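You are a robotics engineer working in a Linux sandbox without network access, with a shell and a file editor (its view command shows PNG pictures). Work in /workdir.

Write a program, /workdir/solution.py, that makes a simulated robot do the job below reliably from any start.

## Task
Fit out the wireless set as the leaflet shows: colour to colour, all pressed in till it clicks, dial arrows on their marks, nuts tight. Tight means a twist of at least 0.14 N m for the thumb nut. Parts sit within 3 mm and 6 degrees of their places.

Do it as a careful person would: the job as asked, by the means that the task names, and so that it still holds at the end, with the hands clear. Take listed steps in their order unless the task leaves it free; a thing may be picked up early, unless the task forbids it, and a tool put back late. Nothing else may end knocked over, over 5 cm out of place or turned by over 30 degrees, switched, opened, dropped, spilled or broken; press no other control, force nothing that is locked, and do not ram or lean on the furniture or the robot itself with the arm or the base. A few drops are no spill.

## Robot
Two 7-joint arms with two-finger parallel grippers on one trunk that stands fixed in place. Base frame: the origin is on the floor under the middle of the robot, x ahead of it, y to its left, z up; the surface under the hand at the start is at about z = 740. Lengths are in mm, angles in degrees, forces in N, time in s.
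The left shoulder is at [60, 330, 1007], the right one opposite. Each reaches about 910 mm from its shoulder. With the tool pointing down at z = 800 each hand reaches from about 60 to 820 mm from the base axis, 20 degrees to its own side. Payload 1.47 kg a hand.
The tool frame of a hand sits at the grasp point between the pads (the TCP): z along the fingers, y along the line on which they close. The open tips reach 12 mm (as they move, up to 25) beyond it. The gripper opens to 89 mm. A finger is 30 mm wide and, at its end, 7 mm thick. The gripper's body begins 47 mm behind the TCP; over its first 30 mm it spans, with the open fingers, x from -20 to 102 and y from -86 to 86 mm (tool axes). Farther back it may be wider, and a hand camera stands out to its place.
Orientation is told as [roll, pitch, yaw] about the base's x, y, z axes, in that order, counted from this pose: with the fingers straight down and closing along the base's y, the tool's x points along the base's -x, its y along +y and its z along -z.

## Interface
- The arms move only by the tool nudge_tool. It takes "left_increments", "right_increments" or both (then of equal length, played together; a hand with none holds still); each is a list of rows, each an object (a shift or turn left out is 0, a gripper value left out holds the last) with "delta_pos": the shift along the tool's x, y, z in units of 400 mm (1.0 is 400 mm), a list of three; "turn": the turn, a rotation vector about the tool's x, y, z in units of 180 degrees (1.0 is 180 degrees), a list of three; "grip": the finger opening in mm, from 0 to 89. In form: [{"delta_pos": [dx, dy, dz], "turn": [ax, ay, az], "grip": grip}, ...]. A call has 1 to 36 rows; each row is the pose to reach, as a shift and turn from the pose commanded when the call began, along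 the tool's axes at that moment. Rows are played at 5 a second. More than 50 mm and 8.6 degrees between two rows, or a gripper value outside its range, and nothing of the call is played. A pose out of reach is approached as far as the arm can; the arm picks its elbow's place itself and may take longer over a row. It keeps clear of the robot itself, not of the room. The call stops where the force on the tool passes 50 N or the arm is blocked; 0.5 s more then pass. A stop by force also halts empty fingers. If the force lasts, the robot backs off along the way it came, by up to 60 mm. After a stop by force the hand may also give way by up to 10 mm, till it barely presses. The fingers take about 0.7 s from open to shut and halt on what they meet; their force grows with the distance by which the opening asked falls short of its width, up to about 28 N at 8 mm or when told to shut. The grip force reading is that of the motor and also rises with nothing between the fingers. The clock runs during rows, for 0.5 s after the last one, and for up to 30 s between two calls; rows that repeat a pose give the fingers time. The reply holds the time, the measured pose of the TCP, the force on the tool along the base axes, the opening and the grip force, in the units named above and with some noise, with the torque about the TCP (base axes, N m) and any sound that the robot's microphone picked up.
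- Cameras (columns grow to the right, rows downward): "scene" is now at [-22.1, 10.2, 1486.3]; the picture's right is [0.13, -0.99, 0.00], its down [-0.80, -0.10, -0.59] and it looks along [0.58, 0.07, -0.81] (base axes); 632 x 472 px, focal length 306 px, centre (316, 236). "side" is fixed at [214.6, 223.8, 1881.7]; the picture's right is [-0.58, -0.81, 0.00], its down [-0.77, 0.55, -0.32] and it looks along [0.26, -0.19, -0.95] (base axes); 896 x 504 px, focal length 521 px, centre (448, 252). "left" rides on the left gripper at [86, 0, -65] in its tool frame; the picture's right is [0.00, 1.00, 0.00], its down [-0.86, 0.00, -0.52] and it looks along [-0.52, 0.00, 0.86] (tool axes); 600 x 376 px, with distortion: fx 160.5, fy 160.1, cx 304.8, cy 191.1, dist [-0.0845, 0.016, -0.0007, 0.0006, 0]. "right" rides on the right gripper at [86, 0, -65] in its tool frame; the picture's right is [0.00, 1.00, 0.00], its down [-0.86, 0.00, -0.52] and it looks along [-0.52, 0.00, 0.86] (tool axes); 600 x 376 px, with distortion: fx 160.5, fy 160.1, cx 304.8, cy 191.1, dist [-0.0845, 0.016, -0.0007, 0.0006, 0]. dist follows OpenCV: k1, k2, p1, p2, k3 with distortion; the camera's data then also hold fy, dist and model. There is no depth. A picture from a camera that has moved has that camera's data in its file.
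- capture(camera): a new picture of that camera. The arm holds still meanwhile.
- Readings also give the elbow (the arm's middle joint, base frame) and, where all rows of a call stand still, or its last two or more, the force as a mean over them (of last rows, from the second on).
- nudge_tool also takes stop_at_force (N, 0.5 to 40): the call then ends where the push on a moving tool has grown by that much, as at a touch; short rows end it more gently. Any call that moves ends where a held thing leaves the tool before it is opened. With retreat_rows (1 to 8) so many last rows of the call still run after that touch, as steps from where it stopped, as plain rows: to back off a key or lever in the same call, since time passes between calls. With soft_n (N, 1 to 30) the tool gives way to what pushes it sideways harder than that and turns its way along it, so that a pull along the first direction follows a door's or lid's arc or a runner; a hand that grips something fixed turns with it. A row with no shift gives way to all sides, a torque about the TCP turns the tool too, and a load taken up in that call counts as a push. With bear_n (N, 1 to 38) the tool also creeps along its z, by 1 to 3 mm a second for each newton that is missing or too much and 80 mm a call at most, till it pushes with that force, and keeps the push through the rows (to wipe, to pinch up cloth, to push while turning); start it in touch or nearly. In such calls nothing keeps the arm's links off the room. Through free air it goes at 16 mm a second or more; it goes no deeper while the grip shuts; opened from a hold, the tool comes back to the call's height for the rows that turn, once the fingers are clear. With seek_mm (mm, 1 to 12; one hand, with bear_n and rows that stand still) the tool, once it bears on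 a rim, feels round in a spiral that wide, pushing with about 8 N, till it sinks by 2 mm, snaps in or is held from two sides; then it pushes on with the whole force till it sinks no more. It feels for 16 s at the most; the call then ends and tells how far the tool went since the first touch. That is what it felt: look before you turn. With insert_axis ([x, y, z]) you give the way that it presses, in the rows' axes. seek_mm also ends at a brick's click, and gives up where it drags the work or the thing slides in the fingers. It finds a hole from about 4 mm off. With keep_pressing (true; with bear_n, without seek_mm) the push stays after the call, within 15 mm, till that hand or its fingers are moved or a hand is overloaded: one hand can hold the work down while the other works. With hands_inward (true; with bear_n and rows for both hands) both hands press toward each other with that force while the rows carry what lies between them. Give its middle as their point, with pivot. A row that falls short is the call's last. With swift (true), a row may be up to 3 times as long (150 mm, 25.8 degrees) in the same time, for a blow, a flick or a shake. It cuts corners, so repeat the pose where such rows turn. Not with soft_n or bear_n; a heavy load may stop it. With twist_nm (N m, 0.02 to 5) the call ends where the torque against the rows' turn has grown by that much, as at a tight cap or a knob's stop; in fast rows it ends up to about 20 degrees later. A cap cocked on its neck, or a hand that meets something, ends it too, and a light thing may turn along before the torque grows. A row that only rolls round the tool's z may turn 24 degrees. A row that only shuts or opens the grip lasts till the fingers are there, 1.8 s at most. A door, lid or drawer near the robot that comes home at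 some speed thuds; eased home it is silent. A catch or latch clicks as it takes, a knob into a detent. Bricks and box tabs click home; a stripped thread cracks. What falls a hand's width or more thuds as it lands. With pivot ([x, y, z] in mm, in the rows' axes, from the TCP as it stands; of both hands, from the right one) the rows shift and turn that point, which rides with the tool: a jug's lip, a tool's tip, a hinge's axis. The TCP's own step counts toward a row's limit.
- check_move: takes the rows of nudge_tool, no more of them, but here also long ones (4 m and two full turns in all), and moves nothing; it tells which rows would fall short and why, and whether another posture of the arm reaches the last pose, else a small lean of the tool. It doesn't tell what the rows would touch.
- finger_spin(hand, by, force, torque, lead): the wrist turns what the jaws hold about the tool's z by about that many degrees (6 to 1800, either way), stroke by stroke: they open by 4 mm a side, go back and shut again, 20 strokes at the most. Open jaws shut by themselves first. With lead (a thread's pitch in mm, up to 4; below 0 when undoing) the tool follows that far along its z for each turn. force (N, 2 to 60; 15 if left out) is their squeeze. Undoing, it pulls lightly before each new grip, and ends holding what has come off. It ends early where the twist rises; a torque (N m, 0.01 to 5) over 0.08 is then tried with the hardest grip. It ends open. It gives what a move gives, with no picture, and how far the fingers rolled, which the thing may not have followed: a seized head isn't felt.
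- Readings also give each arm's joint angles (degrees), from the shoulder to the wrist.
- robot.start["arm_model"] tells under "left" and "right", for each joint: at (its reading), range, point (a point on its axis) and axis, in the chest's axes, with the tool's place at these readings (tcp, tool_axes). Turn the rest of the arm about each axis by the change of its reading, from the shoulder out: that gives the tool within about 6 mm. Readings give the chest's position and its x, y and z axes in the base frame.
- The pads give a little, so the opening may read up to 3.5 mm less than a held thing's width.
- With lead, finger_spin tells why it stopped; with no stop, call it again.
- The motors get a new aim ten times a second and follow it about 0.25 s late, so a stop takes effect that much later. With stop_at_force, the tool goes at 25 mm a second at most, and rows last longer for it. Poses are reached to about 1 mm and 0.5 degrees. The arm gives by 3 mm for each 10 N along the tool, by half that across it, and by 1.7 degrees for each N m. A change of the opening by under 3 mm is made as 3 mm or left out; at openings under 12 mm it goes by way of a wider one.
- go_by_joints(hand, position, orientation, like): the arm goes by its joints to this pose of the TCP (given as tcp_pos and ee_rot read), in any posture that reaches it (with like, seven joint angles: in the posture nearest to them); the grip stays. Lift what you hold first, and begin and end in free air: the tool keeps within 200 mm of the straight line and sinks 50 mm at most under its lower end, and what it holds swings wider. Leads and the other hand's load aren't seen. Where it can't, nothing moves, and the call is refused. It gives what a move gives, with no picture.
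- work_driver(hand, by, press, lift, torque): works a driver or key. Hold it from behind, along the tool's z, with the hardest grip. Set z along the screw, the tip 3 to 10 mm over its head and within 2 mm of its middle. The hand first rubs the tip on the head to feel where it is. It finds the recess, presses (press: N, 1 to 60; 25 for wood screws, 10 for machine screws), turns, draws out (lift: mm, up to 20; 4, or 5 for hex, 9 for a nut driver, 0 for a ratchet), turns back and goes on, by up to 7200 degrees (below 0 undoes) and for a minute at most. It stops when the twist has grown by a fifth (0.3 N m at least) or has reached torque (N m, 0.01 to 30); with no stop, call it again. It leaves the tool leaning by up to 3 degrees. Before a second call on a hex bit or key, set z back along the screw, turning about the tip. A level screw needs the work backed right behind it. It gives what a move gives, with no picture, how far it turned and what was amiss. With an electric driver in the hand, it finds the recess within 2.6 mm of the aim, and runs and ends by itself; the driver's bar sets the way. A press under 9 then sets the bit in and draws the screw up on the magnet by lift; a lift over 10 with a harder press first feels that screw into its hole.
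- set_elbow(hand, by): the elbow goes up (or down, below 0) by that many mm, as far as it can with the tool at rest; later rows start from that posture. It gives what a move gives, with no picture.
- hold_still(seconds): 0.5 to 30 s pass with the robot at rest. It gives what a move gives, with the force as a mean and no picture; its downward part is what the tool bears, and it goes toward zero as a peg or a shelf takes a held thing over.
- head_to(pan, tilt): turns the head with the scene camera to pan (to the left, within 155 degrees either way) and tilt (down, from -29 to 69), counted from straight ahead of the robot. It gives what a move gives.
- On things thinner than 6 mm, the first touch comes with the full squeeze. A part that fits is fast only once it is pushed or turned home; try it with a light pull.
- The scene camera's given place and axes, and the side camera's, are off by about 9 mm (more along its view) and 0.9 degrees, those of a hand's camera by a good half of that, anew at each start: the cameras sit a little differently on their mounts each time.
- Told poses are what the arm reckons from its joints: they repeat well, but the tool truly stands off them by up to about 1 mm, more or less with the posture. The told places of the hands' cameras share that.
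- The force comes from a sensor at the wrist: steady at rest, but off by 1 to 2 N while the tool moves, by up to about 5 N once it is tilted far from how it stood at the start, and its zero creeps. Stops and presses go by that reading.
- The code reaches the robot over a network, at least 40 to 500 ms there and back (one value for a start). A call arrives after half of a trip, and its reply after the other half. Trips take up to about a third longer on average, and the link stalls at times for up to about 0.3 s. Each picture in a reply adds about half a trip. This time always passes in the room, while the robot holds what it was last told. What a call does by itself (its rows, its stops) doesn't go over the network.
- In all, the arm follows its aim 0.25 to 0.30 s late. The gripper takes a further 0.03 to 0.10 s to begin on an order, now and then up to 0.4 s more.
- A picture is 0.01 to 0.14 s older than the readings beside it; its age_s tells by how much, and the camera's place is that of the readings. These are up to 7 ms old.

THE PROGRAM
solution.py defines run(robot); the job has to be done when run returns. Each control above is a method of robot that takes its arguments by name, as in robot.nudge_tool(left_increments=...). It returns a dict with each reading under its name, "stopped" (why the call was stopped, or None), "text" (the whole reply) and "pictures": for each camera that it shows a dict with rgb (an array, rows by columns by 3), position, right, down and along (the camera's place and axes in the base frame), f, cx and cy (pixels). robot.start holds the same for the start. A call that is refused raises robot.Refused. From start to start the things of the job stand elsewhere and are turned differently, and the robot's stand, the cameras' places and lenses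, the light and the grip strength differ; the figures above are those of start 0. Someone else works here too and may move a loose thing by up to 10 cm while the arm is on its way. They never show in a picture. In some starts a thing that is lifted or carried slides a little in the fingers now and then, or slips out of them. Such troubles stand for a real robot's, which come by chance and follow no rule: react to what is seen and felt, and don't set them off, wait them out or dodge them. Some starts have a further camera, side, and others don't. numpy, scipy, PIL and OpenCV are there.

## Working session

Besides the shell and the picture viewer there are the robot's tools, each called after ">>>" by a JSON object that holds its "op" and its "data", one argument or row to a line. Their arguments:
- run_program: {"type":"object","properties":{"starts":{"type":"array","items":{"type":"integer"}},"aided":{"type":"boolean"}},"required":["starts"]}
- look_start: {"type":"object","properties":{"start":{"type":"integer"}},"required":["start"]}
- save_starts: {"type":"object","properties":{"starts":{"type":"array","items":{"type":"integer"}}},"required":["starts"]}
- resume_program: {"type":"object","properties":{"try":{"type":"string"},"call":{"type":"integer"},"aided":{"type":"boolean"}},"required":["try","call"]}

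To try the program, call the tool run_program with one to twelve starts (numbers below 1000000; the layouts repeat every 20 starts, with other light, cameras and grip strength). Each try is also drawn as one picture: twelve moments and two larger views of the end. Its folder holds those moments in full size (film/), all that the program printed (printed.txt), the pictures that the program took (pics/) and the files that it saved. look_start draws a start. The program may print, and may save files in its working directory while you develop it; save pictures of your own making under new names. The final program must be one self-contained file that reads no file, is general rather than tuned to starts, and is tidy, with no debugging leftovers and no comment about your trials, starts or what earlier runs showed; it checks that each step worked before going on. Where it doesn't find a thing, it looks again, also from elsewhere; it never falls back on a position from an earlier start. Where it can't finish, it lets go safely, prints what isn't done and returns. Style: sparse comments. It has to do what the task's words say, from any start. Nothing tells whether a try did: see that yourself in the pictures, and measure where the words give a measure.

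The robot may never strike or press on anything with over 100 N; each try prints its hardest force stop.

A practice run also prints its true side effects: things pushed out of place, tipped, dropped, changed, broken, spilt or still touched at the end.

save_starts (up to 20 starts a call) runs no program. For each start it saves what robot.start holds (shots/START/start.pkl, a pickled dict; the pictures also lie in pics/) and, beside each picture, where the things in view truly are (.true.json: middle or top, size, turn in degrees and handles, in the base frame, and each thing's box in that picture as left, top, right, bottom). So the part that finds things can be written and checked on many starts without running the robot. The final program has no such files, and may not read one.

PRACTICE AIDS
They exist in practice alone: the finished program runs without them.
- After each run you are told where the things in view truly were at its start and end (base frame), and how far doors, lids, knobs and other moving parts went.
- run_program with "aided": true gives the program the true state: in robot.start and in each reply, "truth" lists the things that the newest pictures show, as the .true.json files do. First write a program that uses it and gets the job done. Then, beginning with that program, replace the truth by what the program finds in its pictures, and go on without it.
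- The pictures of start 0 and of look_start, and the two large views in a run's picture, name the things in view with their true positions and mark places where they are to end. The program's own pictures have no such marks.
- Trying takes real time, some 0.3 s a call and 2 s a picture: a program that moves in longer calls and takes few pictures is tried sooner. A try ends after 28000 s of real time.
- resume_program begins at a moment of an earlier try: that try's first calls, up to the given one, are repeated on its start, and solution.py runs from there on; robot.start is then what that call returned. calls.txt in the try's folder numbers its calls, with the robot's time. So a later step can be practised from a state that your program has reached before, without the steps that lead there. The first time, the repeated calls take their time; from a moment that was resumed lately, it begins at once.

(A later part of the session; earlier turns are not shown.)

View /workdir/v/a.png

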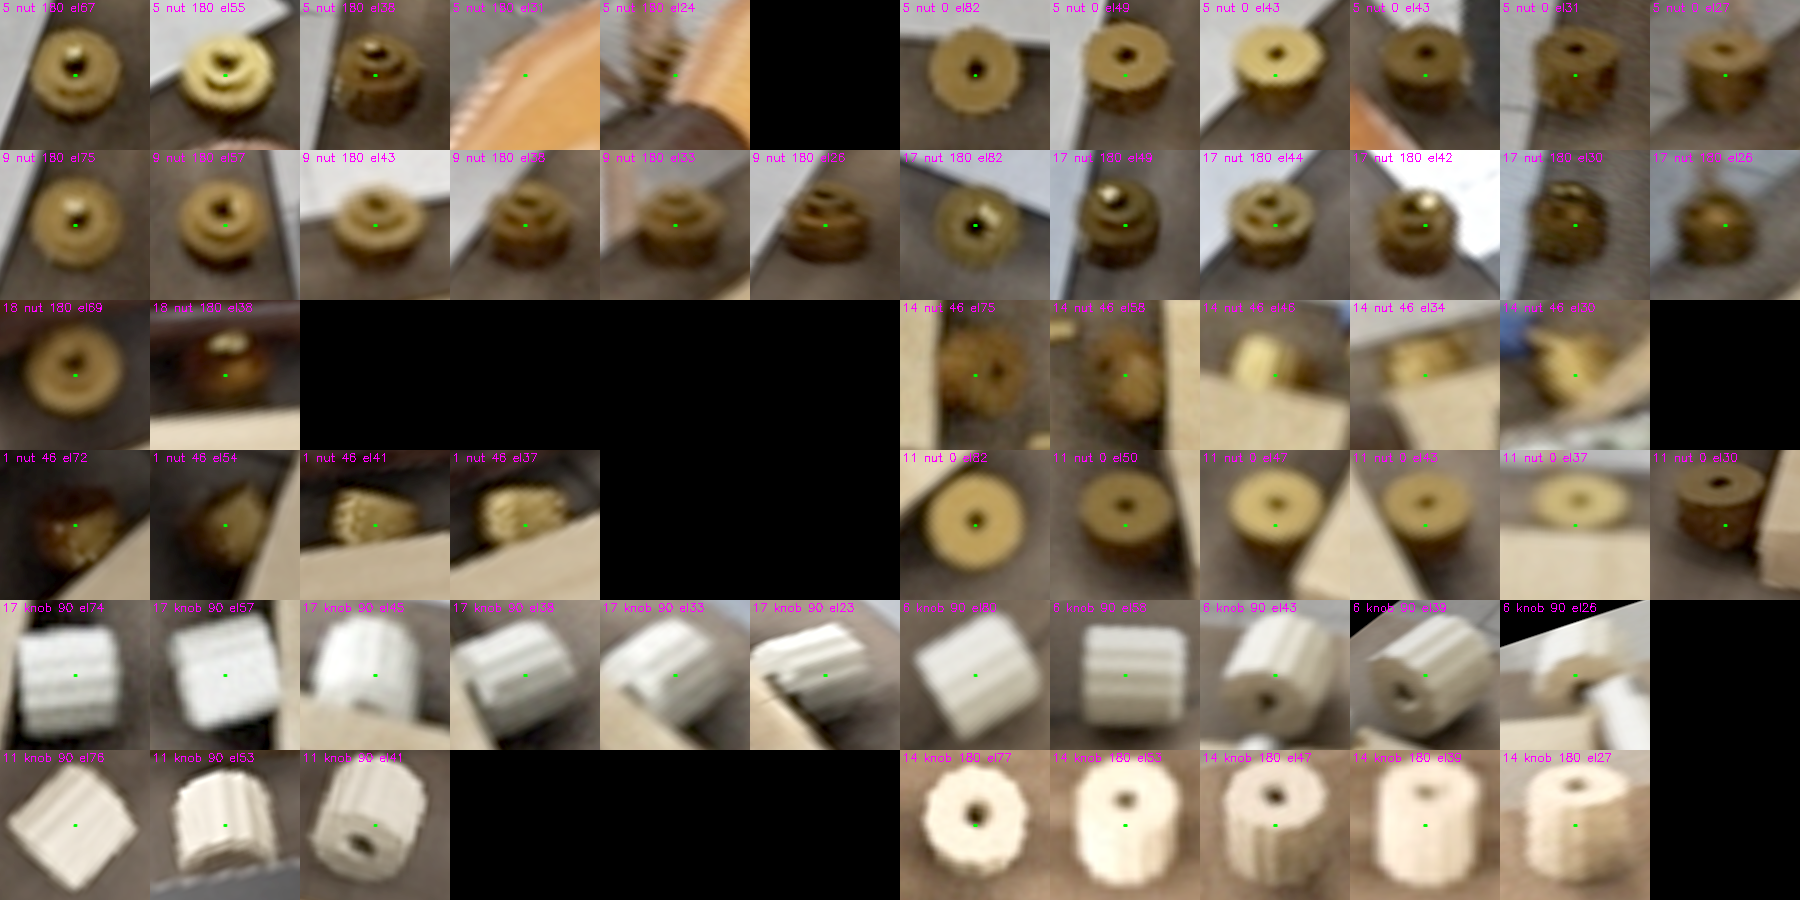

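```bash
cd /workdir && ls && wc -l src/*.py dev/*.py
```

```text
dev
ds
ex1.py
lg.sh
lib0.py
pics
runs
shots
show.py
solution.py
src
start0
v
   97 src/a_geom.py
   66 src/b_kin.py
   86 src/c_solid.py
   80 src/d_view.py
  127 src/e_case.py
  126 src/f_shape.py
   93 src/g_fit.py
  141 src/h_scene.py
   43 dev/base.py
   26 dev/ex2.py
   69 dev/ex3.py
   32 dev/ex4.py
   83 dev/exlib.py
   14 dev/t1.py
   11 dev/t10.py
   20 dev/t11.py
   16 dev/t12.py
   14 dev/t13.py
   14 dev/t14.py
   15 dev/t15.py
   20 dev/t16.py
   32 dev/t17.py
   31 dev/t18.py
   12 dev/t19.py
   71 dev/t2.py
   24 dev/t20.py
   18 dev/t21.py
   17 dev/t22.py
   10 dev/t23.py
   10 dev/t24.py
   20 dev/t3.py
    5 dev/t4.py
   12 dev/t5.py
   12 dev/t6.py
   13 dev/t7.py
   17 dev/t8.py
   18 dev/t9.py
   11 dev/t_kin.py
 1526 total
gripper (tool frame): pad 30 wide x37 long, 7 thick at tip(9 from 10 back); tip(w)=12+sqrt(55^2-(35.5-(89-w)/2)^2)-42; knuckle z -18..-45, y w/2-2..w/2+17; linkage corner z-50,y=w/2+40;
 body z<-47: y+-48, x+-20 widening to +-38 at z-140; camera = 20mm cube centred (91.7,0,-74.4) on a stalk => camera-low tilt up to ~42deg on a table, camera-high ~65
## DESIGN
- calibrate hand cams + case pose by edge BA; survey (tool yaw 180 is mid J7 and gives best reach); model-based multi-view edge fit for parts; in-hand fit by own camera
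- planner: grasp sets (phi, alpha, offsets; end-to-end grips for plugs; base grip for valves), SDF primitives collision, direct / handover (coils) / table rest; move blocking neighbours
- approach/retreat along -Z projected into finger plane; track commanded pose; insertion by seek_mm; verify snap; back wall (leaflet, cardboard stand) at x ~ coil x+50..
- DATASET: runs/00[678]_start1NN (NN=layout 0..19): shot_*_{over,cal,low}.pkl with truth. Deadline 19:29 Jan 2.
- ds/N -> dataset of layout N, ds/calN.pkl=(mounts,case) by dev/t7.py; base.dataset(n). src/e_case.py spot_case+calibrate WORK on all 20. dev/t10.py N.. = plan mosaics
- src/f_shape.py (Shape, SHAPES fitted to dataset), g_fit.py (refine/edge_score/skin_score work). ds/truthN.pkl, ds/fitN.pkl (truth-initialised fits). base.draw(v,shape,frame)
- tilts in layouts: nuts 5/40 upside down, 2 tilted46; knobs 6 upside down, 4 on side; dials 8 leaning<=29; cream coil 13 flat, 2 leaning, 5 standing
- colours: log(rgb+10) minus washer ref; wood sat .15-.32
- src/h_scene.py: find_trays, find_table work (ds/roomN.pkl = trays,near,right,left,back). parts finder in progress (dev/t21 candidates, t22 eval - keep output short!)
```

```bash
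cd /workdir && cat src/a_geom.py src/b_kin.py src/c_solid.py src/d_view.py
```

```text
"""Fit out the wireless set: link, nuts, cartridge, knobs, dials, plugs, coils, valves."""
import itertools
from dataclasses import dataclass, field

import cv2
import numpy as np
from scipy import ndimage
from scipy.optimize import least_squares
from scipy.spatial.transform import Rotation

X, Y, Z = np.eye(3)
HANDS = ("left", "right")
TOOL_DOWN = np.diag([-1.0, 1.0, -1.0])


# ---------------------------------------------------------------- geometry

def unit(v):
    v = np.asarray(v, float)
    return v / np.maximum(np.linalg.norm(v, axis=-1, keepdims=True), 1e-12)


def dot(a, b):
    return np.sum(np.multiply(a, b), axis=-1)


def wrap(degrees, period=360.0):
    return (degrees + period / 2) % period - period / 2


def spin(axis, degrees):
    """Rotation matrices about unit axes; both arguments broadcast."""
    axis, angle = np.asarray(axis, float), np.radians(degrees)[..., None, None]
    cross = np.cross(np.eye(3), axis[..., None, :])
    return np.eye(3) + np.sin(angle) * cross + (1 - np.cos(angle)) * (cross @ cross)


def turned(rot, v):
    return np.einsum("...ij,...j->...i", rot, v)


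def angle_about(axis, a, b):
    return np.degrees(np.arctan2(dot(axis, np.cross(a, b)), dot(a, b) - dot(axis, a) * dot(axis, b)))


def angle_between(a, b):
    return np.degrees(np.arccos(np.clip(dot(unit(a), unit(b)), -1, 1)))


def align(a, b):
    """The least rotation that takes direction a to direction b."""
    return spin(unit(np.cross(a, b) + 1e-9 * X), angle_between(a, b))


def pose(rot=None, pos=(0, 0, 0)):
    rot, pos = np.eye(3) if rot is None else np.asarray(rot), np.asarray(pos, float)
    out = np.zeros(np.broadcast_shapes(rot.shape[:-2], pos.shape[:-1]) + (4, 4))
    out[..., :3, :3], out[..., :3, 3], out[..., 3, 3] = rot, pos, 1
    return out


def inverse(frame):
    back = np.swapaxes(frame[..., :3, :3], -1, -2)
    return pose(back, -turned(back, frame[..., :3, 3]))


def carry(frame, points):
    return np.asarray(points) @ np.swapaxes(frame[..., :3, :3], -1, -2) + frame[..., None, :3, 3]


def shifted(frame, shift):
    return pose(frame[..., :3, :3], frame[..., :3, 3] + shift)


def twist(six):
    """A pose from a shift (mm) and a rotation vector (degrees)."""
    return pose(Rotation.from_rotvec(six[3:], degrees=True).as_matrix(), six[:3])


def untwist(frame):
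    return np.r_[frame[:3, 3], Rotation.from_matrix(frame[:3, :3]).as_rotvec(degrees=True)]


def between(a, b, share):
    return a @ twist(untwist(inverse(a) @ b) * share)


def from_angles(angles):
    return Rotation.from_euler("xyz", angles, degrees=True).as_matrix() @ TOOL_DOWN


def to_angles(rot):
    m = rot @ TOOL_DOWN
    yaw = np.degrees(np.arctan2(m[1, 0], m[0, 0]))
    m = spin(Z, -yaw) @ m
    return [float(np.degrees(np.arctan2(-m[1, 2], m[1, 1]))), float(np.degrees(np.arctan2(-m[2, 0], m[0, 0]))), float(yaw)]


# ---------------------------------------------------------------- arm kinematics

class Kinematics:
    """Forward and closed-form inverse kinematics of a 7-joint arm with a ball shoulder."""

    def __init__(self, model, chest):
        points, axes, frame = [], [], chest
        for point, axis, at in zip(model["point"], unit(model["axis"]), model["at"]):
            points.append(carry(frame, [point])[0])
            axes.append(frame[:3, :3] @ axis)
            frame = frame @ self.hinge(np.array(point), axis, -at)
        self.points, self.axes = np.array(points), np.array(axes)
        self.tool = frame @ pose(Rotation.from_matrix(np.array(model["tool_axes"]).T).as_matrix(), model["tcp"])
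        self.low, self.high = np.array(model["range"], float).T
        self.shoulder = self.points[0]

    @staticmethod
    def hinge(point, axis, degrees):
        rot = spin(axis, degrees)
        return pose(rot, point - rot @ point)

    def forward(self, q):
        """Tool poses and the seven joints' places for joint angles q[..., 7]."""
        q, frame, places = np.asarray(q, float), np.eye(4), []
        for k in range(7):
            frame = frame @ self.hinge(self.points[k], self.axes[k], q[..., k])
            places.append(turned(frame[..., :3, :3], self.points[k]) + frame[..., :3, 3])
        return frame @ self.tool, np.stack(places, axis=-2)

    def postures(self, tools, step=10.0):
        """All postures for tool poses [n, 4, 4], the last joint sampled: pose index, angles, slack in reach."""
        w, p = self.axes, self.points
        rolls = np.arange(self.low[6] + 5, self.high[6] - 4, step)
        rest = (tools @ inverse(self.tool))[:, None] @ self.hinge(p[6], w[6], -rolls)
        reach = turned(rest[..., :3, :3], p[4]) + rest[..., :3, 3] - self.shoulder
        upper, fore = self.shoulder - p[3], p[4] - p[3]
        a, b, span = np.linalg.norm(upper), np.linalg.norm(fore), np.linalg.norm(reach, axis=-1)
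        index, k = np.nonzero((span < a + b - 1) & (span > 150))
        rest, reach, span, q7 = rest[index, k, :3, :3], reach[index, k], span[index, k], rolls[k]
        middle, folded = (self.low + self.high) / 2, angle_about(w[3], fore, upper)
        q4 = folded + np.sign(wrap(middle[3] - folded)) * np.degrees(np.arccos((a * a + b * b - span ** 2) / (2 * a * b)))
        bend, line, axis6 = spin(w[3], q4), unit(reach), rest @ w[5]
        base = align(bend @ fore - upper, line)
        axis5 = turned(base, bend @ w[4])
        along = dot(axis5, line) * dot(axis6, line)
        c, s = dot(axis5, axis6) - along, dot(np.cross(line, axis5), axis6)
        ratio = -along / np.maximum(np.hypot(c, s), 1e-9)
        found = []
        for side, lean in itertools.product((1, -1), (1, -1)):
            ball = spin(line, np.degrees(np.arctan2(s, c) + side * np.arccos(np.clip(ratio, -1, 1)))) @ base
            q2 = lean * angle_between(ball @ w[2], w[2])
            tip = spin(w[1], q2)
            q1 = angle_about(w[0], tip @ w[2], ball @ w[2])
            q3 = angle_about(w[2], w[1], turned(np.swapaxes(spin(w[0], q1) @ tip, 1, 2), ball @ w[1]))
            wrist = np.swapaxes(ball @ bend, 1, 2) @ rest
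            q5 = angle_about(w[4], w[5], wrist @ w[5])
            q6 = angle_about(w[5], w[4], turned(spin(w[4], -q5), wrist @ w[4]))
            q = wrap(np.c_[q1, q2, q3, q4, q5, q6, q7] - middle) + middle
            good = (np.abs(ratio) <= 1) & (self.margin(q) > 0)
            found.append((index[good], q[good], (a + b - span)[good]))
        return [np.concatenate(column) for column in zip(*found)]

    def margin(self, q):
        return np.min(np.minimum(q - self.low, self.high - q), axis=-1)

# ---------------------------------------------------------------- solids

class Solids:
    """A set of boxes and cylinders (about their z), for clearance and for lines of sight."""

    def __init__(self, frames=(), halves=(), rounded=()):
        self.frames = np.array(frames, float).reshape(-1, 4, 4)
        self.halves = np.array(halves, float).reshape(-1, 3)
        self.rounded = np.array(rounded, bool)

    def __add__(self, other):
        return Solids(np.r_[self.frames, other.frames], np.r_[self.halves, other.halves], np.r_[self.rounded, other.rounded])

    def __getitem__(self, keep):
        return Solids(self.frames[keep], self.halves[keep], self.rounded[keep])

    def moved(self, frame):
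        return Solids(frame @ self.frames, self.halves, self.rounded)

    def grown(self, by):
        return Solids(self.frames, np.maximum(self.halves + by, 0.01), self.rounded)

    def local(self, points):
        back = inverse(self.frames)
        flat = np.reshape(points, (-1, 3)).astype(np.float32)
        return [flat @ back[:, k, :3].T.astype(np.float32) + back[:, k, 3].astype(np.float32) for k in range(3)]

    def distances(self, points):
        x, y, z = np.abs(self.local(points))
        halves = self.halves.astype(np.float32)
        x, y = np.where(self.rounded, np.hypot(x, y), x) - halves[:, 0], np.where(self.rounded, np.float32(-1e4), y - halves[:, 1])
        z = z - halves[:, 2]
        deepest = np.maximum(np.maximum(x, y), z)
        outside = np.sqrt(np.maximum(x, 0) ** 2 + np.maximum(y, 0) ** 2 + np.maximum(z, 0) ** 2)
        return (outside + np.minimum(deepest, 0)).reshape(np.shape(points)[:-1] + (len(halves),))

    def distance(self, points):
        return self.distances(points).min(axis=-1, initial=1e3)

    def near(self, point, reach):
        return self[self.distances(point) < reach]

    def hide(self, points, eye):
        """Whether a solid lies between each point and the eye."""
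        start, end = np.array(self.local(points)), np.array(self.local(eye))
        way = end - start + 1e-6
        edges = np.array([(side * self.halves.T[:, None] - start) / way for side in (-1, 1)])
        enter, leave = edges.min(axis=0), edges.max(axis=0)
        a, b = np.sum(way[:2] ** 2, axis=0), np.sum(way[:2] * start[:2], axis=0)
        root = b * b - a * (np.sum(start[:2] ** 2, axis=0) - self.halves[:, 0] ** 2)
        half = np.sqrt(np.maximum(root, 0))
        enter[:2] = np.where(self.rounded, (-b - half) / a, enter[:2])
        leave[:2] = np.where(self.rounded, (-b + half) / a, leave[:2])
        hit = np.maximum(enter.max(axis=0), 0) < np.minimum(leave.min(axis=0), 1)
        return hit.any(axis=1).reshape(np.shape(points)[:-1])


def box(xs, ys, zs):
    low, high = np.sort([xs, ys, zs], axis=1).T
    return Solids([pose(pos=(low + high) / 2)], [(high - low) / 2], [False])


def post(radius, bottom, top, x=0.0, y=0.0):
    return Solids([pose(pos=[x, y, (bottom + top) / 2])], [[radius, radius, (top - bottom) / 2]], [True])


def union(solids):
    return sum(solids, Solids())


def tip_reach(width):
    """How far the finger tips stand beyond the TCP at this opening."""
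    return np.sqrt(55.0 ** 2 - (35.5 - (89 - width) / 2) ** 2) - 30


def gripper_solids(width):
    tip, half = tip_reach(width), width / 2
    solids = box((-21, 21), (-49, 49), (-140, -47))
    for side in (-1, 1):
        solids += box((-15, 15), (side * half, side * (half + 8)), (tip - 42, tip))
        solids += box((-13, 13), (side * (half - 1), side * (half + 17)), (tip - 70, tip - 42))
        solids += box((-10, 10), (side * half, side * (half + 29)), (-75, tip - 53))
        solids += box((-10, 10), (side * half, side * (half + 42)), (-75, tip - 63))
    return solids


# ---------------------------------------------------------------- cameras

# hue and its leeway (degrees), least and most saturation, least and most lightness; all against plain steel
TONES = {
    "none": (0, 999, 9, 9, 9, 9), "red": (0, 16, 0.5, 9, -9, 9), "blue": (111, 26, 0.24, 9, -9, 9), "green": (-128, 24, 0.3, 9, -9, 9),
    "yellow": (-82, 9, 0.38, 9, -1.4, 9), "brass": (-65, 13, 0.39, 9, -9, 9), "orange": (-46, 12, 0.46, 9, -1.5, 9),
    "copper": (-37, 10, 0.42, 9, -1.6, 9), "cream": (0, 999, -1, 0.145, -0.45, 9), "silver": (0, 999, -1, 0.125, -9, 9),
    "black": (0, 999, -1, 0.14, -9, -0.6), "hole": (0, 999, -1, 9, -9, -0.7), "brown": (-18, 19, 0.14, 0.6, -9, -0.75),
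    "pine": (-59, 13, 0.13, 0.42, -0.55, 9), "wood": (-45, 30, 0.11, 0.45, -9, 9)}
PAINTS, TONE_TABLE = list(TONES), np.array(list(TONES.values()), np.float32).T


def tone(rgb):
    red, green, blue = np.moveaxis(np.log(rgb + np.float32(10)), -1, 0)
    return np.array([(red + green + blue) / 3, red - green, blue - green])


def ramp(value, width):
    return np.clip(0.5 + value / width, 0, 1)


@dataclass(eq=False)
class Camera:
    """How a camera sits off its told place, and the tone in which it shows steel."""
    mount: np.ndarray = field(default_factory=pose)
    steel: tuple = (5.0, 0.0, 0.0)


class View:
    def __init__(self, camera, picture, tool, width):
        axes = np.column_stack([picture["right"], picture["down"], picture["along"]])
        self.told = pose(Rotation.from_matrix(axes).as_matrix(), picture["position"])
        self.camera, self.tool, self.gripper = camera, tool, gripper_solids(width).grown(1.0).moved(tool)
        self.image = np.asarray(picture["rgb"], np.float32)
        self.focus = np.array([picture["f"], picture.get("fy", picture["f"])], float)
        self.centre = np.array([picture["cx"], picture["cy"]], float) - 0.5
        self.lens = np.array(picture.get("dist", np.zeros(5)), float)

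    @property
    def frame(self):
        return self.told @ self.camera.mount

    @property
    def eye(self):
        return self.frame[:3, 3]

    def project(self, points):
        frame = self.frame
        local = (points - frame[:3, 3]) @ frame[:3, :3]
        depth = np.maximum(local[..., 2], 1e-3)
        x, y = np.clip(local[..., 0] / depth, -5, 5), np.clip(local[..., 1] / depth, -5, 5)
        k1, k2, p1, p2, k3 = self.lens
        r2 = x * x + y * y
        gain = 1 + r2 * (k1 + r2 * (k2 + r2 * k3))
        u = x * gain + 2 * p1 * x * y + p2 * (r2 + 2 * x * x)
        v = y * gain + 2 * p2 * x * y + p1 * (r2 + 2 * y * y)
        return np.stack([u, v], axis=-1) * self.focus + self.centre

    def shows(self, points, cover=Solids()):
        """Whether points lie in the picture, hidden neither by the cover nor by the camera's own gripper."""
        pixels, size = self.project(points), np.array(self.image.shape[1::-1])
        good = (unit(points - self.eye) @ self.frame[:3, 2] > 0.3) & np.all((pixels > 4) & (pixels < size - 5), axis=-1)
        good[good] = ~(cover + self.gripper).hide(points[good], self.eye)
        return good

    def sample(self, pixels):
        flat = np.asarray(pixels, np.float32).reshape(-1, 2)
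        grid = np.r_[flat, np.zeros((1024 - len(flat) % 1024, 2), np.float32)].reshape(-1, 1024, 2)
        values = cv2.remap(self.image, grid, None, cv2.INTER_LINEAR, borderMode=cv2.BORDER_REPLICATE)
        return values.reshape(-1, 3)[:len(flat)].reshape(np.shape(pixels)[:-1] + (3,))

    def paint(self, pixels, paints):
        """How well, from 0 to 1, the pixels have these paints (indices into PAINTS)."""
        light, a, b = (layer - np.float32(steel) for layer, steel in zip(tone(self.sample(pixels)), self.camera.steel))
        hue, saturation = np.degrees(np.arctan2(b, a)), np.hypot(a, b)
        middle, leeway, pale, vivid, dark, bright = TONE_TABLE[:, paints]
        return (ramp(leeway - np.abs(hue - middle), 10) * ramp(np.minimum(saturation - pale, vivid - saturation), 0.1)
                * ramp(np.minimum(light - dark, bright - light), 0.6))
```

```bash
cd /workdir && cat src/e_case.py src/f_shape.py
```

```text
# ---------------------------------------------------------------- the set

TABLE, TRAY, PANEL = 740.0, 756.0, 818.0
SWATCHES = {"silver": (170, 170, 170), "blue": (40, 70, 170), "orange": (200, 100, 40), "green": (40, 120, 50),
         "red": (160, 35, 35), "cream": (210, 200, 175), "yellow": (200, 170, 30), "brass": (150, 115, 40)}
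VALVE_SOCKETS = [("silver", -135, 78), ("blue", -45, 78), ("silver", 45, 78), ("orange", 135, 78)]
COIL_SOCKETS = [("green", -155, 5), ("red", -95, 5), ("cream", -35, 5)]
PLUG_SOCKETS = [("red", -165, -75), ("yellow", -130, -75), ("blue", -95, -75)]
KNOB_SHAFTS, DIAL_SHAFTS = [(-45, -75), (163, -75)], [(25, -75), (100, -75)]
STUDS, CLIPS = [(90, 5), (160, 5)], (25, 5)

# paint, x, y, radius and level of the disc on the panel, radius and top of the post on it
FITTINGS = ([(paint, x, y, 24, 818.4, 17.7, 835.8) for paint, x, y in VALVE_SOCKETS]
            + [(paint, x, y + dy, 9, 818.4, 5.7, 831) for paint, x, y in COIL_SOCKETS for dy in (-9.6, 9.6)]
            + [(paint, x, y, 11, 818.4, 5.7, 831) for paint, x, y in PLUG_SOCKETS]
            + [("silver", x, y, 8, 820.1, 3, 834) for x, y in KNOB_SHAFTS + DIAL_SHAFTS]
            + [("brass", x, y, 8, 827, 2.5, 844) for x, y in STUDS]
            + [("silver", x, y, 2.7, 819, 0.1, 819) for x in (-179, 179) for y in (-104, 104)])
POSTS = union(post(r, PANEL, top, x, y) for _, x, y, _, _, r, top in FITTINGS[:-4])
CASE = box((-195, 195), (-120, 120), (TABLE, PANEL))


def circle(count):
    angles = np.linspace(0, 2 * np.pi, count, endpoint=False)
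    return np.c_[np.cos(angles), np.sin(angles), np.zeros(count)]


def level_grid(frame, half_x, half_y, z, step):
    xs, ys = np.meshgrid(np.arange(-half_x, half_x + 1e-3, step), np.arange(-half_y, half_y + 1e-3, step))
    return carry(frame, np.dstack([xs, ys, np.full(xs.shape, z)]))


def detail(image, fine, coarse):
    return cv2.GaussianBlur(image, (0, 0), fine) - cv2.GaussianBlur(image, (0, 0), coarse)


def spot_case(views, step=4):
    """The case's frame, from where the pattern of its fittings matches best, and that match."""
    pattern = np.full((241, 391, 3), 50, np.float32)
    for paint, x, y, radius, _, inner, _ in FITTINGS:
        cv2.circle(pattern, (round(x + 195), round(y + 120)), round(radius), SWATCHES[paint], -1)
        cv2.circle(pattern, (round(x + 195), round(y + 120)), round(inner * 0.7), (60, 50, 30), -1)
    pattern = detail(pattern, step, 4 * step)[4:-4:step, 3:-3:step]
    best = (-1, None)
    for yaw in range(0, 360, 3):
        grid = level_grid(pose(spin(Z, yaw), [550, 100, 0]), 560, 560, PANEL + 6, step)
        match = 0
        for view in views:
            plan = detail(view.sample(view.project(grid)), 0.8, 4)
            match = match + cv2.dilate(np.maximum(cv2.matchTemplate(plan, pattern, cv2.TM_CCOEFF_NORMED), 0), np.ones((2, 2))) ** 2
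        row, col = np.unravel_index(match.argmax(), match.shape)
        centre = grid[row + pattern.shape[0] // 2, col + pattern.shape[1] // 2]
        if match.max() > best[0]:
            best = (match.max(), pose(spin(Z, yaw), centre * (1, 1, 0)))
    return best[1], np.sqrt(best[0] / len(views))


def edge_normals(view, points, tangents, outward):
    """Pixels of outline points, and the outline's normals in the picture."""
    pixels = view.project(points)
    along = unit(view.project(points + 0.1 * tangents) - pixels)
    normals = along[..., ::-1] * (1, -1)
    return pixels, normals * np.sign(dot(normals, view.project(points + 0.1 * outward) - pixels))[..., None]


def strongest(strength, offsets):
    """The offset of each row's peak, to a fraction of a step, and its height (0 at a row's end)."""
    strength = ndimage.gaussian_filter1d(strength, 1.0, axis=1)
    peak, rows = strength.argmax(axis=1), np.arange(len(strength))
    k = np.clip(peak, 1, len(offsets) - 2)
    a, b, c = strength[rows, k - 1], strength[rows, k], strength[rows, k + 1]
    fraction = np.clip(0.5 * (a - c) / np.minimum(a - 2 * b + c, -1e-6), -1, 1)
    return offsets[k] + fraction * (offsets[1] - offsets[0]), np.where(k == peak, b, 0)


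def panel_edges(view, case, reach, cover=Solids()):
    """Rim points of the fittings (case frame) with the edges that the picture shows near them."""
    ring = circle(24)
    rims = [(x, y, z, r) for _, x, y, r, z, _, _ in FITTINGS]
    if reach < 4:
        rims += [(x, y, top, r) for _, x, y, _, _, r, top in FITTINGS if r > 5]
    rims = np.array(rims)
    points = (rims[:, None, :3] + rims[:, None, 3:] * ring).reshape(-1, 3)
    outward = np.tile(ring, (len(rims), 1))
    eye = carry(inverse(case), [view.eye])[0]
    far_side = dot(outward, unit(eye - points)) < 0.1
    world, out = carry(case, points), outward @ case[:3, :3].T
    good = (far_side | (points[:, 2] < 825)) & (np.linalg.norm(points - eye, axis=1) < 300)
    good &= ~(POSTS + cover).hide(points + 0.3 * Z - 1.2 * outward * (points[:, 2:] < 825), eye) & view.shows(world)
    pixels, normals = edge_normals(view, world[good], np.cross(Z, out[good]), out[good])
    offsets = np.arange(-reach - 1, reach + 1.01, 0.5)
    profile = view.sample(pixels[:, None] + normals[:, None] * offsets[:, None])
    drop = profile[:, :-4] - profile[:, 4:]
    shift, height = strongest(np.linalg.norm(drop, axis=2) * (drop.max(axis=2) > -drop.min(axis=2)), offsets[2:-2])
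    found = height > 25
    return points[good][found], (pixels + normals * shift[:, None])[found], normals[found]


def calibrate(views, case, cameras):
    """Fit both cameras and the case's frame to the views; gives the frame and the share of edges that agree."""
    def apply(x):
        cameras[0].mount, cameras[1].mount = twist(x[:6]), twist(x[6:12])
        return case @ twist([x[12], x[13], 0, 0, 0, x[14]])

    def misfit(x):
        frame = apply(x)
        errors = [dot(view.project(carry(frame, points)) - pixels, normals) + x[15 + cameras.index(view.camera)]
                  for view, (points, pixels, normals) in zip(views, edges)]
        return np.concatenate(errors + [x / spread])

    spread = np.r_[np.tile([6, 6, 10, 0.7, 0.7, 0.7], 2), 20, 20, 3, 0.3, 0.3]
    x = np.zeros(17)
    for reach in (12, 9, 7, 5, 4, 3, 2, 2):
        edges = [panel_edges(view, apply(x), reach) for view in views]
        fit = least_squares(misfit, x, loss="cauchy", f_scale=max(0.3, reach / 6), max_nfev=8, x_scale=spread)
        x = fit.x
    return apply(x), np.mean(np.abs(fit.fun) < 0.6)


def balance(views, case, camera):
    """Take the camera's tone of steel from the washers under the shafts."""
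    washers = carry(case, np.concatenate([circle(16) * 5.7 + (x, y, 821) for x, y in KNOB_SHAFTS + DIAL_SHAFTS]))
    colours = [view.sample(view.project(washers[view.shows(washers, POSTS.moved(case)) & (np.linalg.norm(washers - view.eye, axis=1) < 240)]))
               for view in views if view.camera is camera]
    camera.steel = tone(np.median(np.concatenate(colours), axis=0))


# ---------------------------------------------------------------- shapes

class Shape:
    """What a part looks like: its sharp or painted rims, its round flanks, and samples of its skin."""

    def __init__(self, spacing):
        self.spacing, self.solids = spacing, Solids()
        self.rims, self.flanks, self.skin = np.zeros((0, 20)), np.zeros((0, 11)), np.zeros((0, 8))

    def add_rims(self, points, tangents, faces):
        """Each of the two faces is a normal, a way from the rim into it, and a paint."""
        columns = [points, tangents] + [c for normal, into, paint in faces for c in (normal, into, [PAINTS.index(paint)])]
        self.rims = np.r_[self.rims, np.hstack([np.broadcast_to(c, (len(points), np.shape(c)[-1])) for c in columns])]

    def add_skin(self, points, normals, paint, area):
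        rest = np.tile([PAINTS.index(paint), area / len(points)], (len(points), 1))
        self.skin = np.r_[self.skin, np.c_[points, np.broadcast_to(normals, points.shape), rest]]

    def lathe(self, profile, frame=np.eye(4)):
        """A turned piece; the profile lists radius, height and the paint that follows, outside to its right."""
        rot, corners = frame[:3, :3], np.array([corner[:2] for corner in profile], float)
        ways, lengths = unit(np.diff(corners, axis=0)), np.linalg.norm(np.diff(corners, axis=0), axis=1)

        def ring(r, z, least):
            out = circle(max(least, round(6.3 * r / self.spacing)))
            return carry(frame, out * r + z * Z), lambda dr, dz: (out * dr + dz * Z) @ rot.T

        for k, (dr, dz) in enumerate(ways):
            paint, count = profile[k][2], max(1, round(lengths[k] / self.spacing))
            (r, z), before = corners[k], ways[k - 1]
            if k and (before @ ways[k] < 0.85 or paint != profile[k - 1][2]):
                points, along = ring(r, z, 8)
                faces = [(along(before[1], -before[0]), along(*-before), profile[k - 1][2]), (along(dz, -dr), along(dr, dz), paint)]
                self.add_rims(points, np.cross(rot[:, 2], along(1, 0)), faces)
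            for r, z in corners[k] + np.outer((np.arange(count) + 0.5) / count * lengths[k], ways[k]):
                points, along = ring(r, z, 6)
                self.add_skin(points[::2], along(dz, -dr)[::2], paint, 6.3 * r * lengths[k] / count)
                if dz > 0.3:
                    rows = [np.r_[carry(frame, [z * Z])[0], rot[:, 2], r, dz, -dr, side, PAINTS.index(paint)] for side in (-1, 1)]
                    self.flanks = np.r_[self.flanks, rows]
            if dz > 0.3:
                self.solids += post(corners[k:k + 2, 0].mean(), *corners[k:k + 2, 1]).moved(frame)
        return self

    def block(self, xs, ys, zs, paint):
        solid = box(xs, ys, zs)
        centre, half = solid.frames[0, :3, 3], solid.halves[0]
        for k, (a, b) in itertools.product(range(3), itertools.product((-1, 1), repeat=2)):
            along, first, second = np.roll(np.eye(3), -k, axis=0) * [[1], [a], [b]]
            count = max(2, round(2 * half[k] / self.spacing))
            line = centre + np.outer(((np.arange(count) + 0.5) / count * 2 - 1) * half[k], along)
            self.add_rims(line + (first + second) * half, along, [(first, -second, paint), (second, -first, paint)])
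            self.add_skin(line + (first + second / 2) * half, first, paint, 2 * half[k] * abs(second @ half))
        self.solids += solid
        return self

    def decal(self, corners, z, paint, ground):
        """A painted convex polygon, counter-clockwise, on a face that looks up."""
        corners = np.c_[corners, np.full(len(corners), z)]
        for a, b in zip(corners, np.roll(corners, -1, axis=0)):
            points, inward = a + np.outer((0.25, 0.5, 0.75), b - a), np.cross(Z, unit(b - a))
            self.add_rims(points, unit(b - a), [(Z, inward, paint), (Z, -inward, ground)])
            self.add_skin((points + corners.mean(axis=0)) / 2, Z, paint, 20)
        return self

    def covered(self, points, eyes):
        return self.solids.grown(-0.6).hide(points, np.broadcast_to(eyes, points.shape))

    def outline(self, eyes):
        """For eyes[n, 3] in the shape's frame: edge points, tangents, outward ways, paints inside and outside, and which are seen."""
        eyes = eyes[:, None]
        rims = np.broadcast_to(self.rims, (len(eyes),) + self.rims.shape)
        sight = unit(eyes - rims[..., :3])
        first, second = dot(sight, rims[..., 6:9]), dot(sight, rims[..., 13:16])
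        face = np.where((first > second)[..., None], rims[..., 6:20], np.roll(rims[..., 6:20], 7, axis=-1))
        beyond = np.where(np.minimum(first, second) > 0.05, face[..., 13], 0)
        centre, axis, (r, nr, nz, side, paint) = self.flanks[:, :3], self.flanks[:, 3:6], self.flanks[:, 6:].T
        height = dot(eyes - centre, axis)
        toward = eyes - centre - height[..., None] * axis
        cos = (r * nr - height * nz) / (nr * np.linalg.norm(toward, axis=-1) + 1e-6)
        out = unit(toward) * cos[..., None] + np.cross(axis, unit(toward)) * (side * np.sqrt(np.maximum(1 - cos ** 2, 0)))[..., None]
        rows = [(rims[..., :3], centre + out * r[:, None]),
                (rims[..., 3:6], axis * nr[:, None] - out * nz[:, None]),
                (-face[..., 3:6], out * nr[:, None] + axis * nz[:, None]),
                (face[..., 6], paint + 0 * cos), (beyond, 0 * cos),
                (np.maximum(first, second) > 0.12, np.abs(cos) < 0.97)]
        points, tangents, outward, inside, outside, seen = (np.concatenate(pair, axis=1) for pair in rows)
        seen &= ~self.covered(points + unit(eyes - points), eyes)
        return points, tangents, outward, inside.astype(int), outside.astype(int), seen


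def coil_shape(paint, radius):
    shape = Shape(7).lathe([(14.5, 0, "none"), (14.5, -9.5, paint), (radius, -9.5, paint), (radius, 9.5, paint), (14.5, 9.5, "none"),
                            (14.5, 0, "none")], pose(spin(Y, 90)))
    shape.block((-7, 7), (-15.5, 15.5), (-radius - 13.5, 4 - radius), "black")
    for y in (-9.6, 9.6):
        shape.lathe([(0, 0, "brass"), (1.8, 0, "brass"), (1.8, 12, "none")], pose(pos=[0, y, -radius - 25.5]))
    return shape


def plug_shape(paint):
    return Shape(4).lathe([(0, -19, "brass"), (1.8, -19, "brass"), (1.8, -8, paint), (6.5, -8, paint), (7, 5, paint), (6.9, 16, paint),
                           (5.2, 18.7, paint), (0, 18.7, paint)])


def valve_shape(paint):
    bulb = [(12.9, -20.5), (13.6, -14), (16.5, -4.5), (20, 8), (21.6, 18), (20.7, 26), (17.5, 33), (11.5, 39), (3, 42), (0, 42.5)]
    return Shape(7).lathe([(0, -47, "brown"), (12.9, -47, "brown")] + [(r, z, paint) for r, z in bulb])


COIL_RADII = {"green": 36, "red": 32, "cream": 28}
SHAPES = {
    "link": Shape(6).block((-45, 45), (-7.9, 7.9), (-2.4, 2.4), "copper"),
    "nut": Shape(3.5).lathe([(0, -7.5, "hole"), (2.2, -7.5, "brass"), (7, -7.5, "brass"), (7, -3.3, "brass"), (10.8, -3.3, "brass"),
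                             (11, 7.5, "brass"), (2.2, 7.5, "hole"), (0, 7.5, "hole")]),
    "cartridge": Shape(4).lathe([(0, -28.3, "silver"), (5.6, -28.3, "silver"), (5.7, -18.4, "cream"), (6.1, -17, "cream"), (6.1, 17, "cream"),
                                 (5.7, 18.4, "silver"), (5.6, 28.3, "silver"), (0, 28.3, "silver")]),
    "knob": Shape(4).lathe([(0, -11.3, "hole"), (2.5, -11.3, "cream"), (12, -11.3, "cream"), (12, 10.6, "cream"), (0, 11.5, "cream")]),
    "dial": Shape(7).lathe([(0, -11.3, "black"), (30.8, -11.3, "black"), (30.8, -9.8, "black"), (16.8, -7.8, "black"), (16.7, 10.3, "black"),
                            (0, 11, "black")]),
    **{f"{paint} plug": plug_shape(paint) for paint, _, _ in PLUG_SOCKETS},
    **{f"{paint} coil": coil_shape(paint, radius) for paint, radius in COIL_RADII.items()},
    **{f"{paint} valve": valve_shape(paint) for paint, _, _ in VALVE_SOCKETS},
}
```

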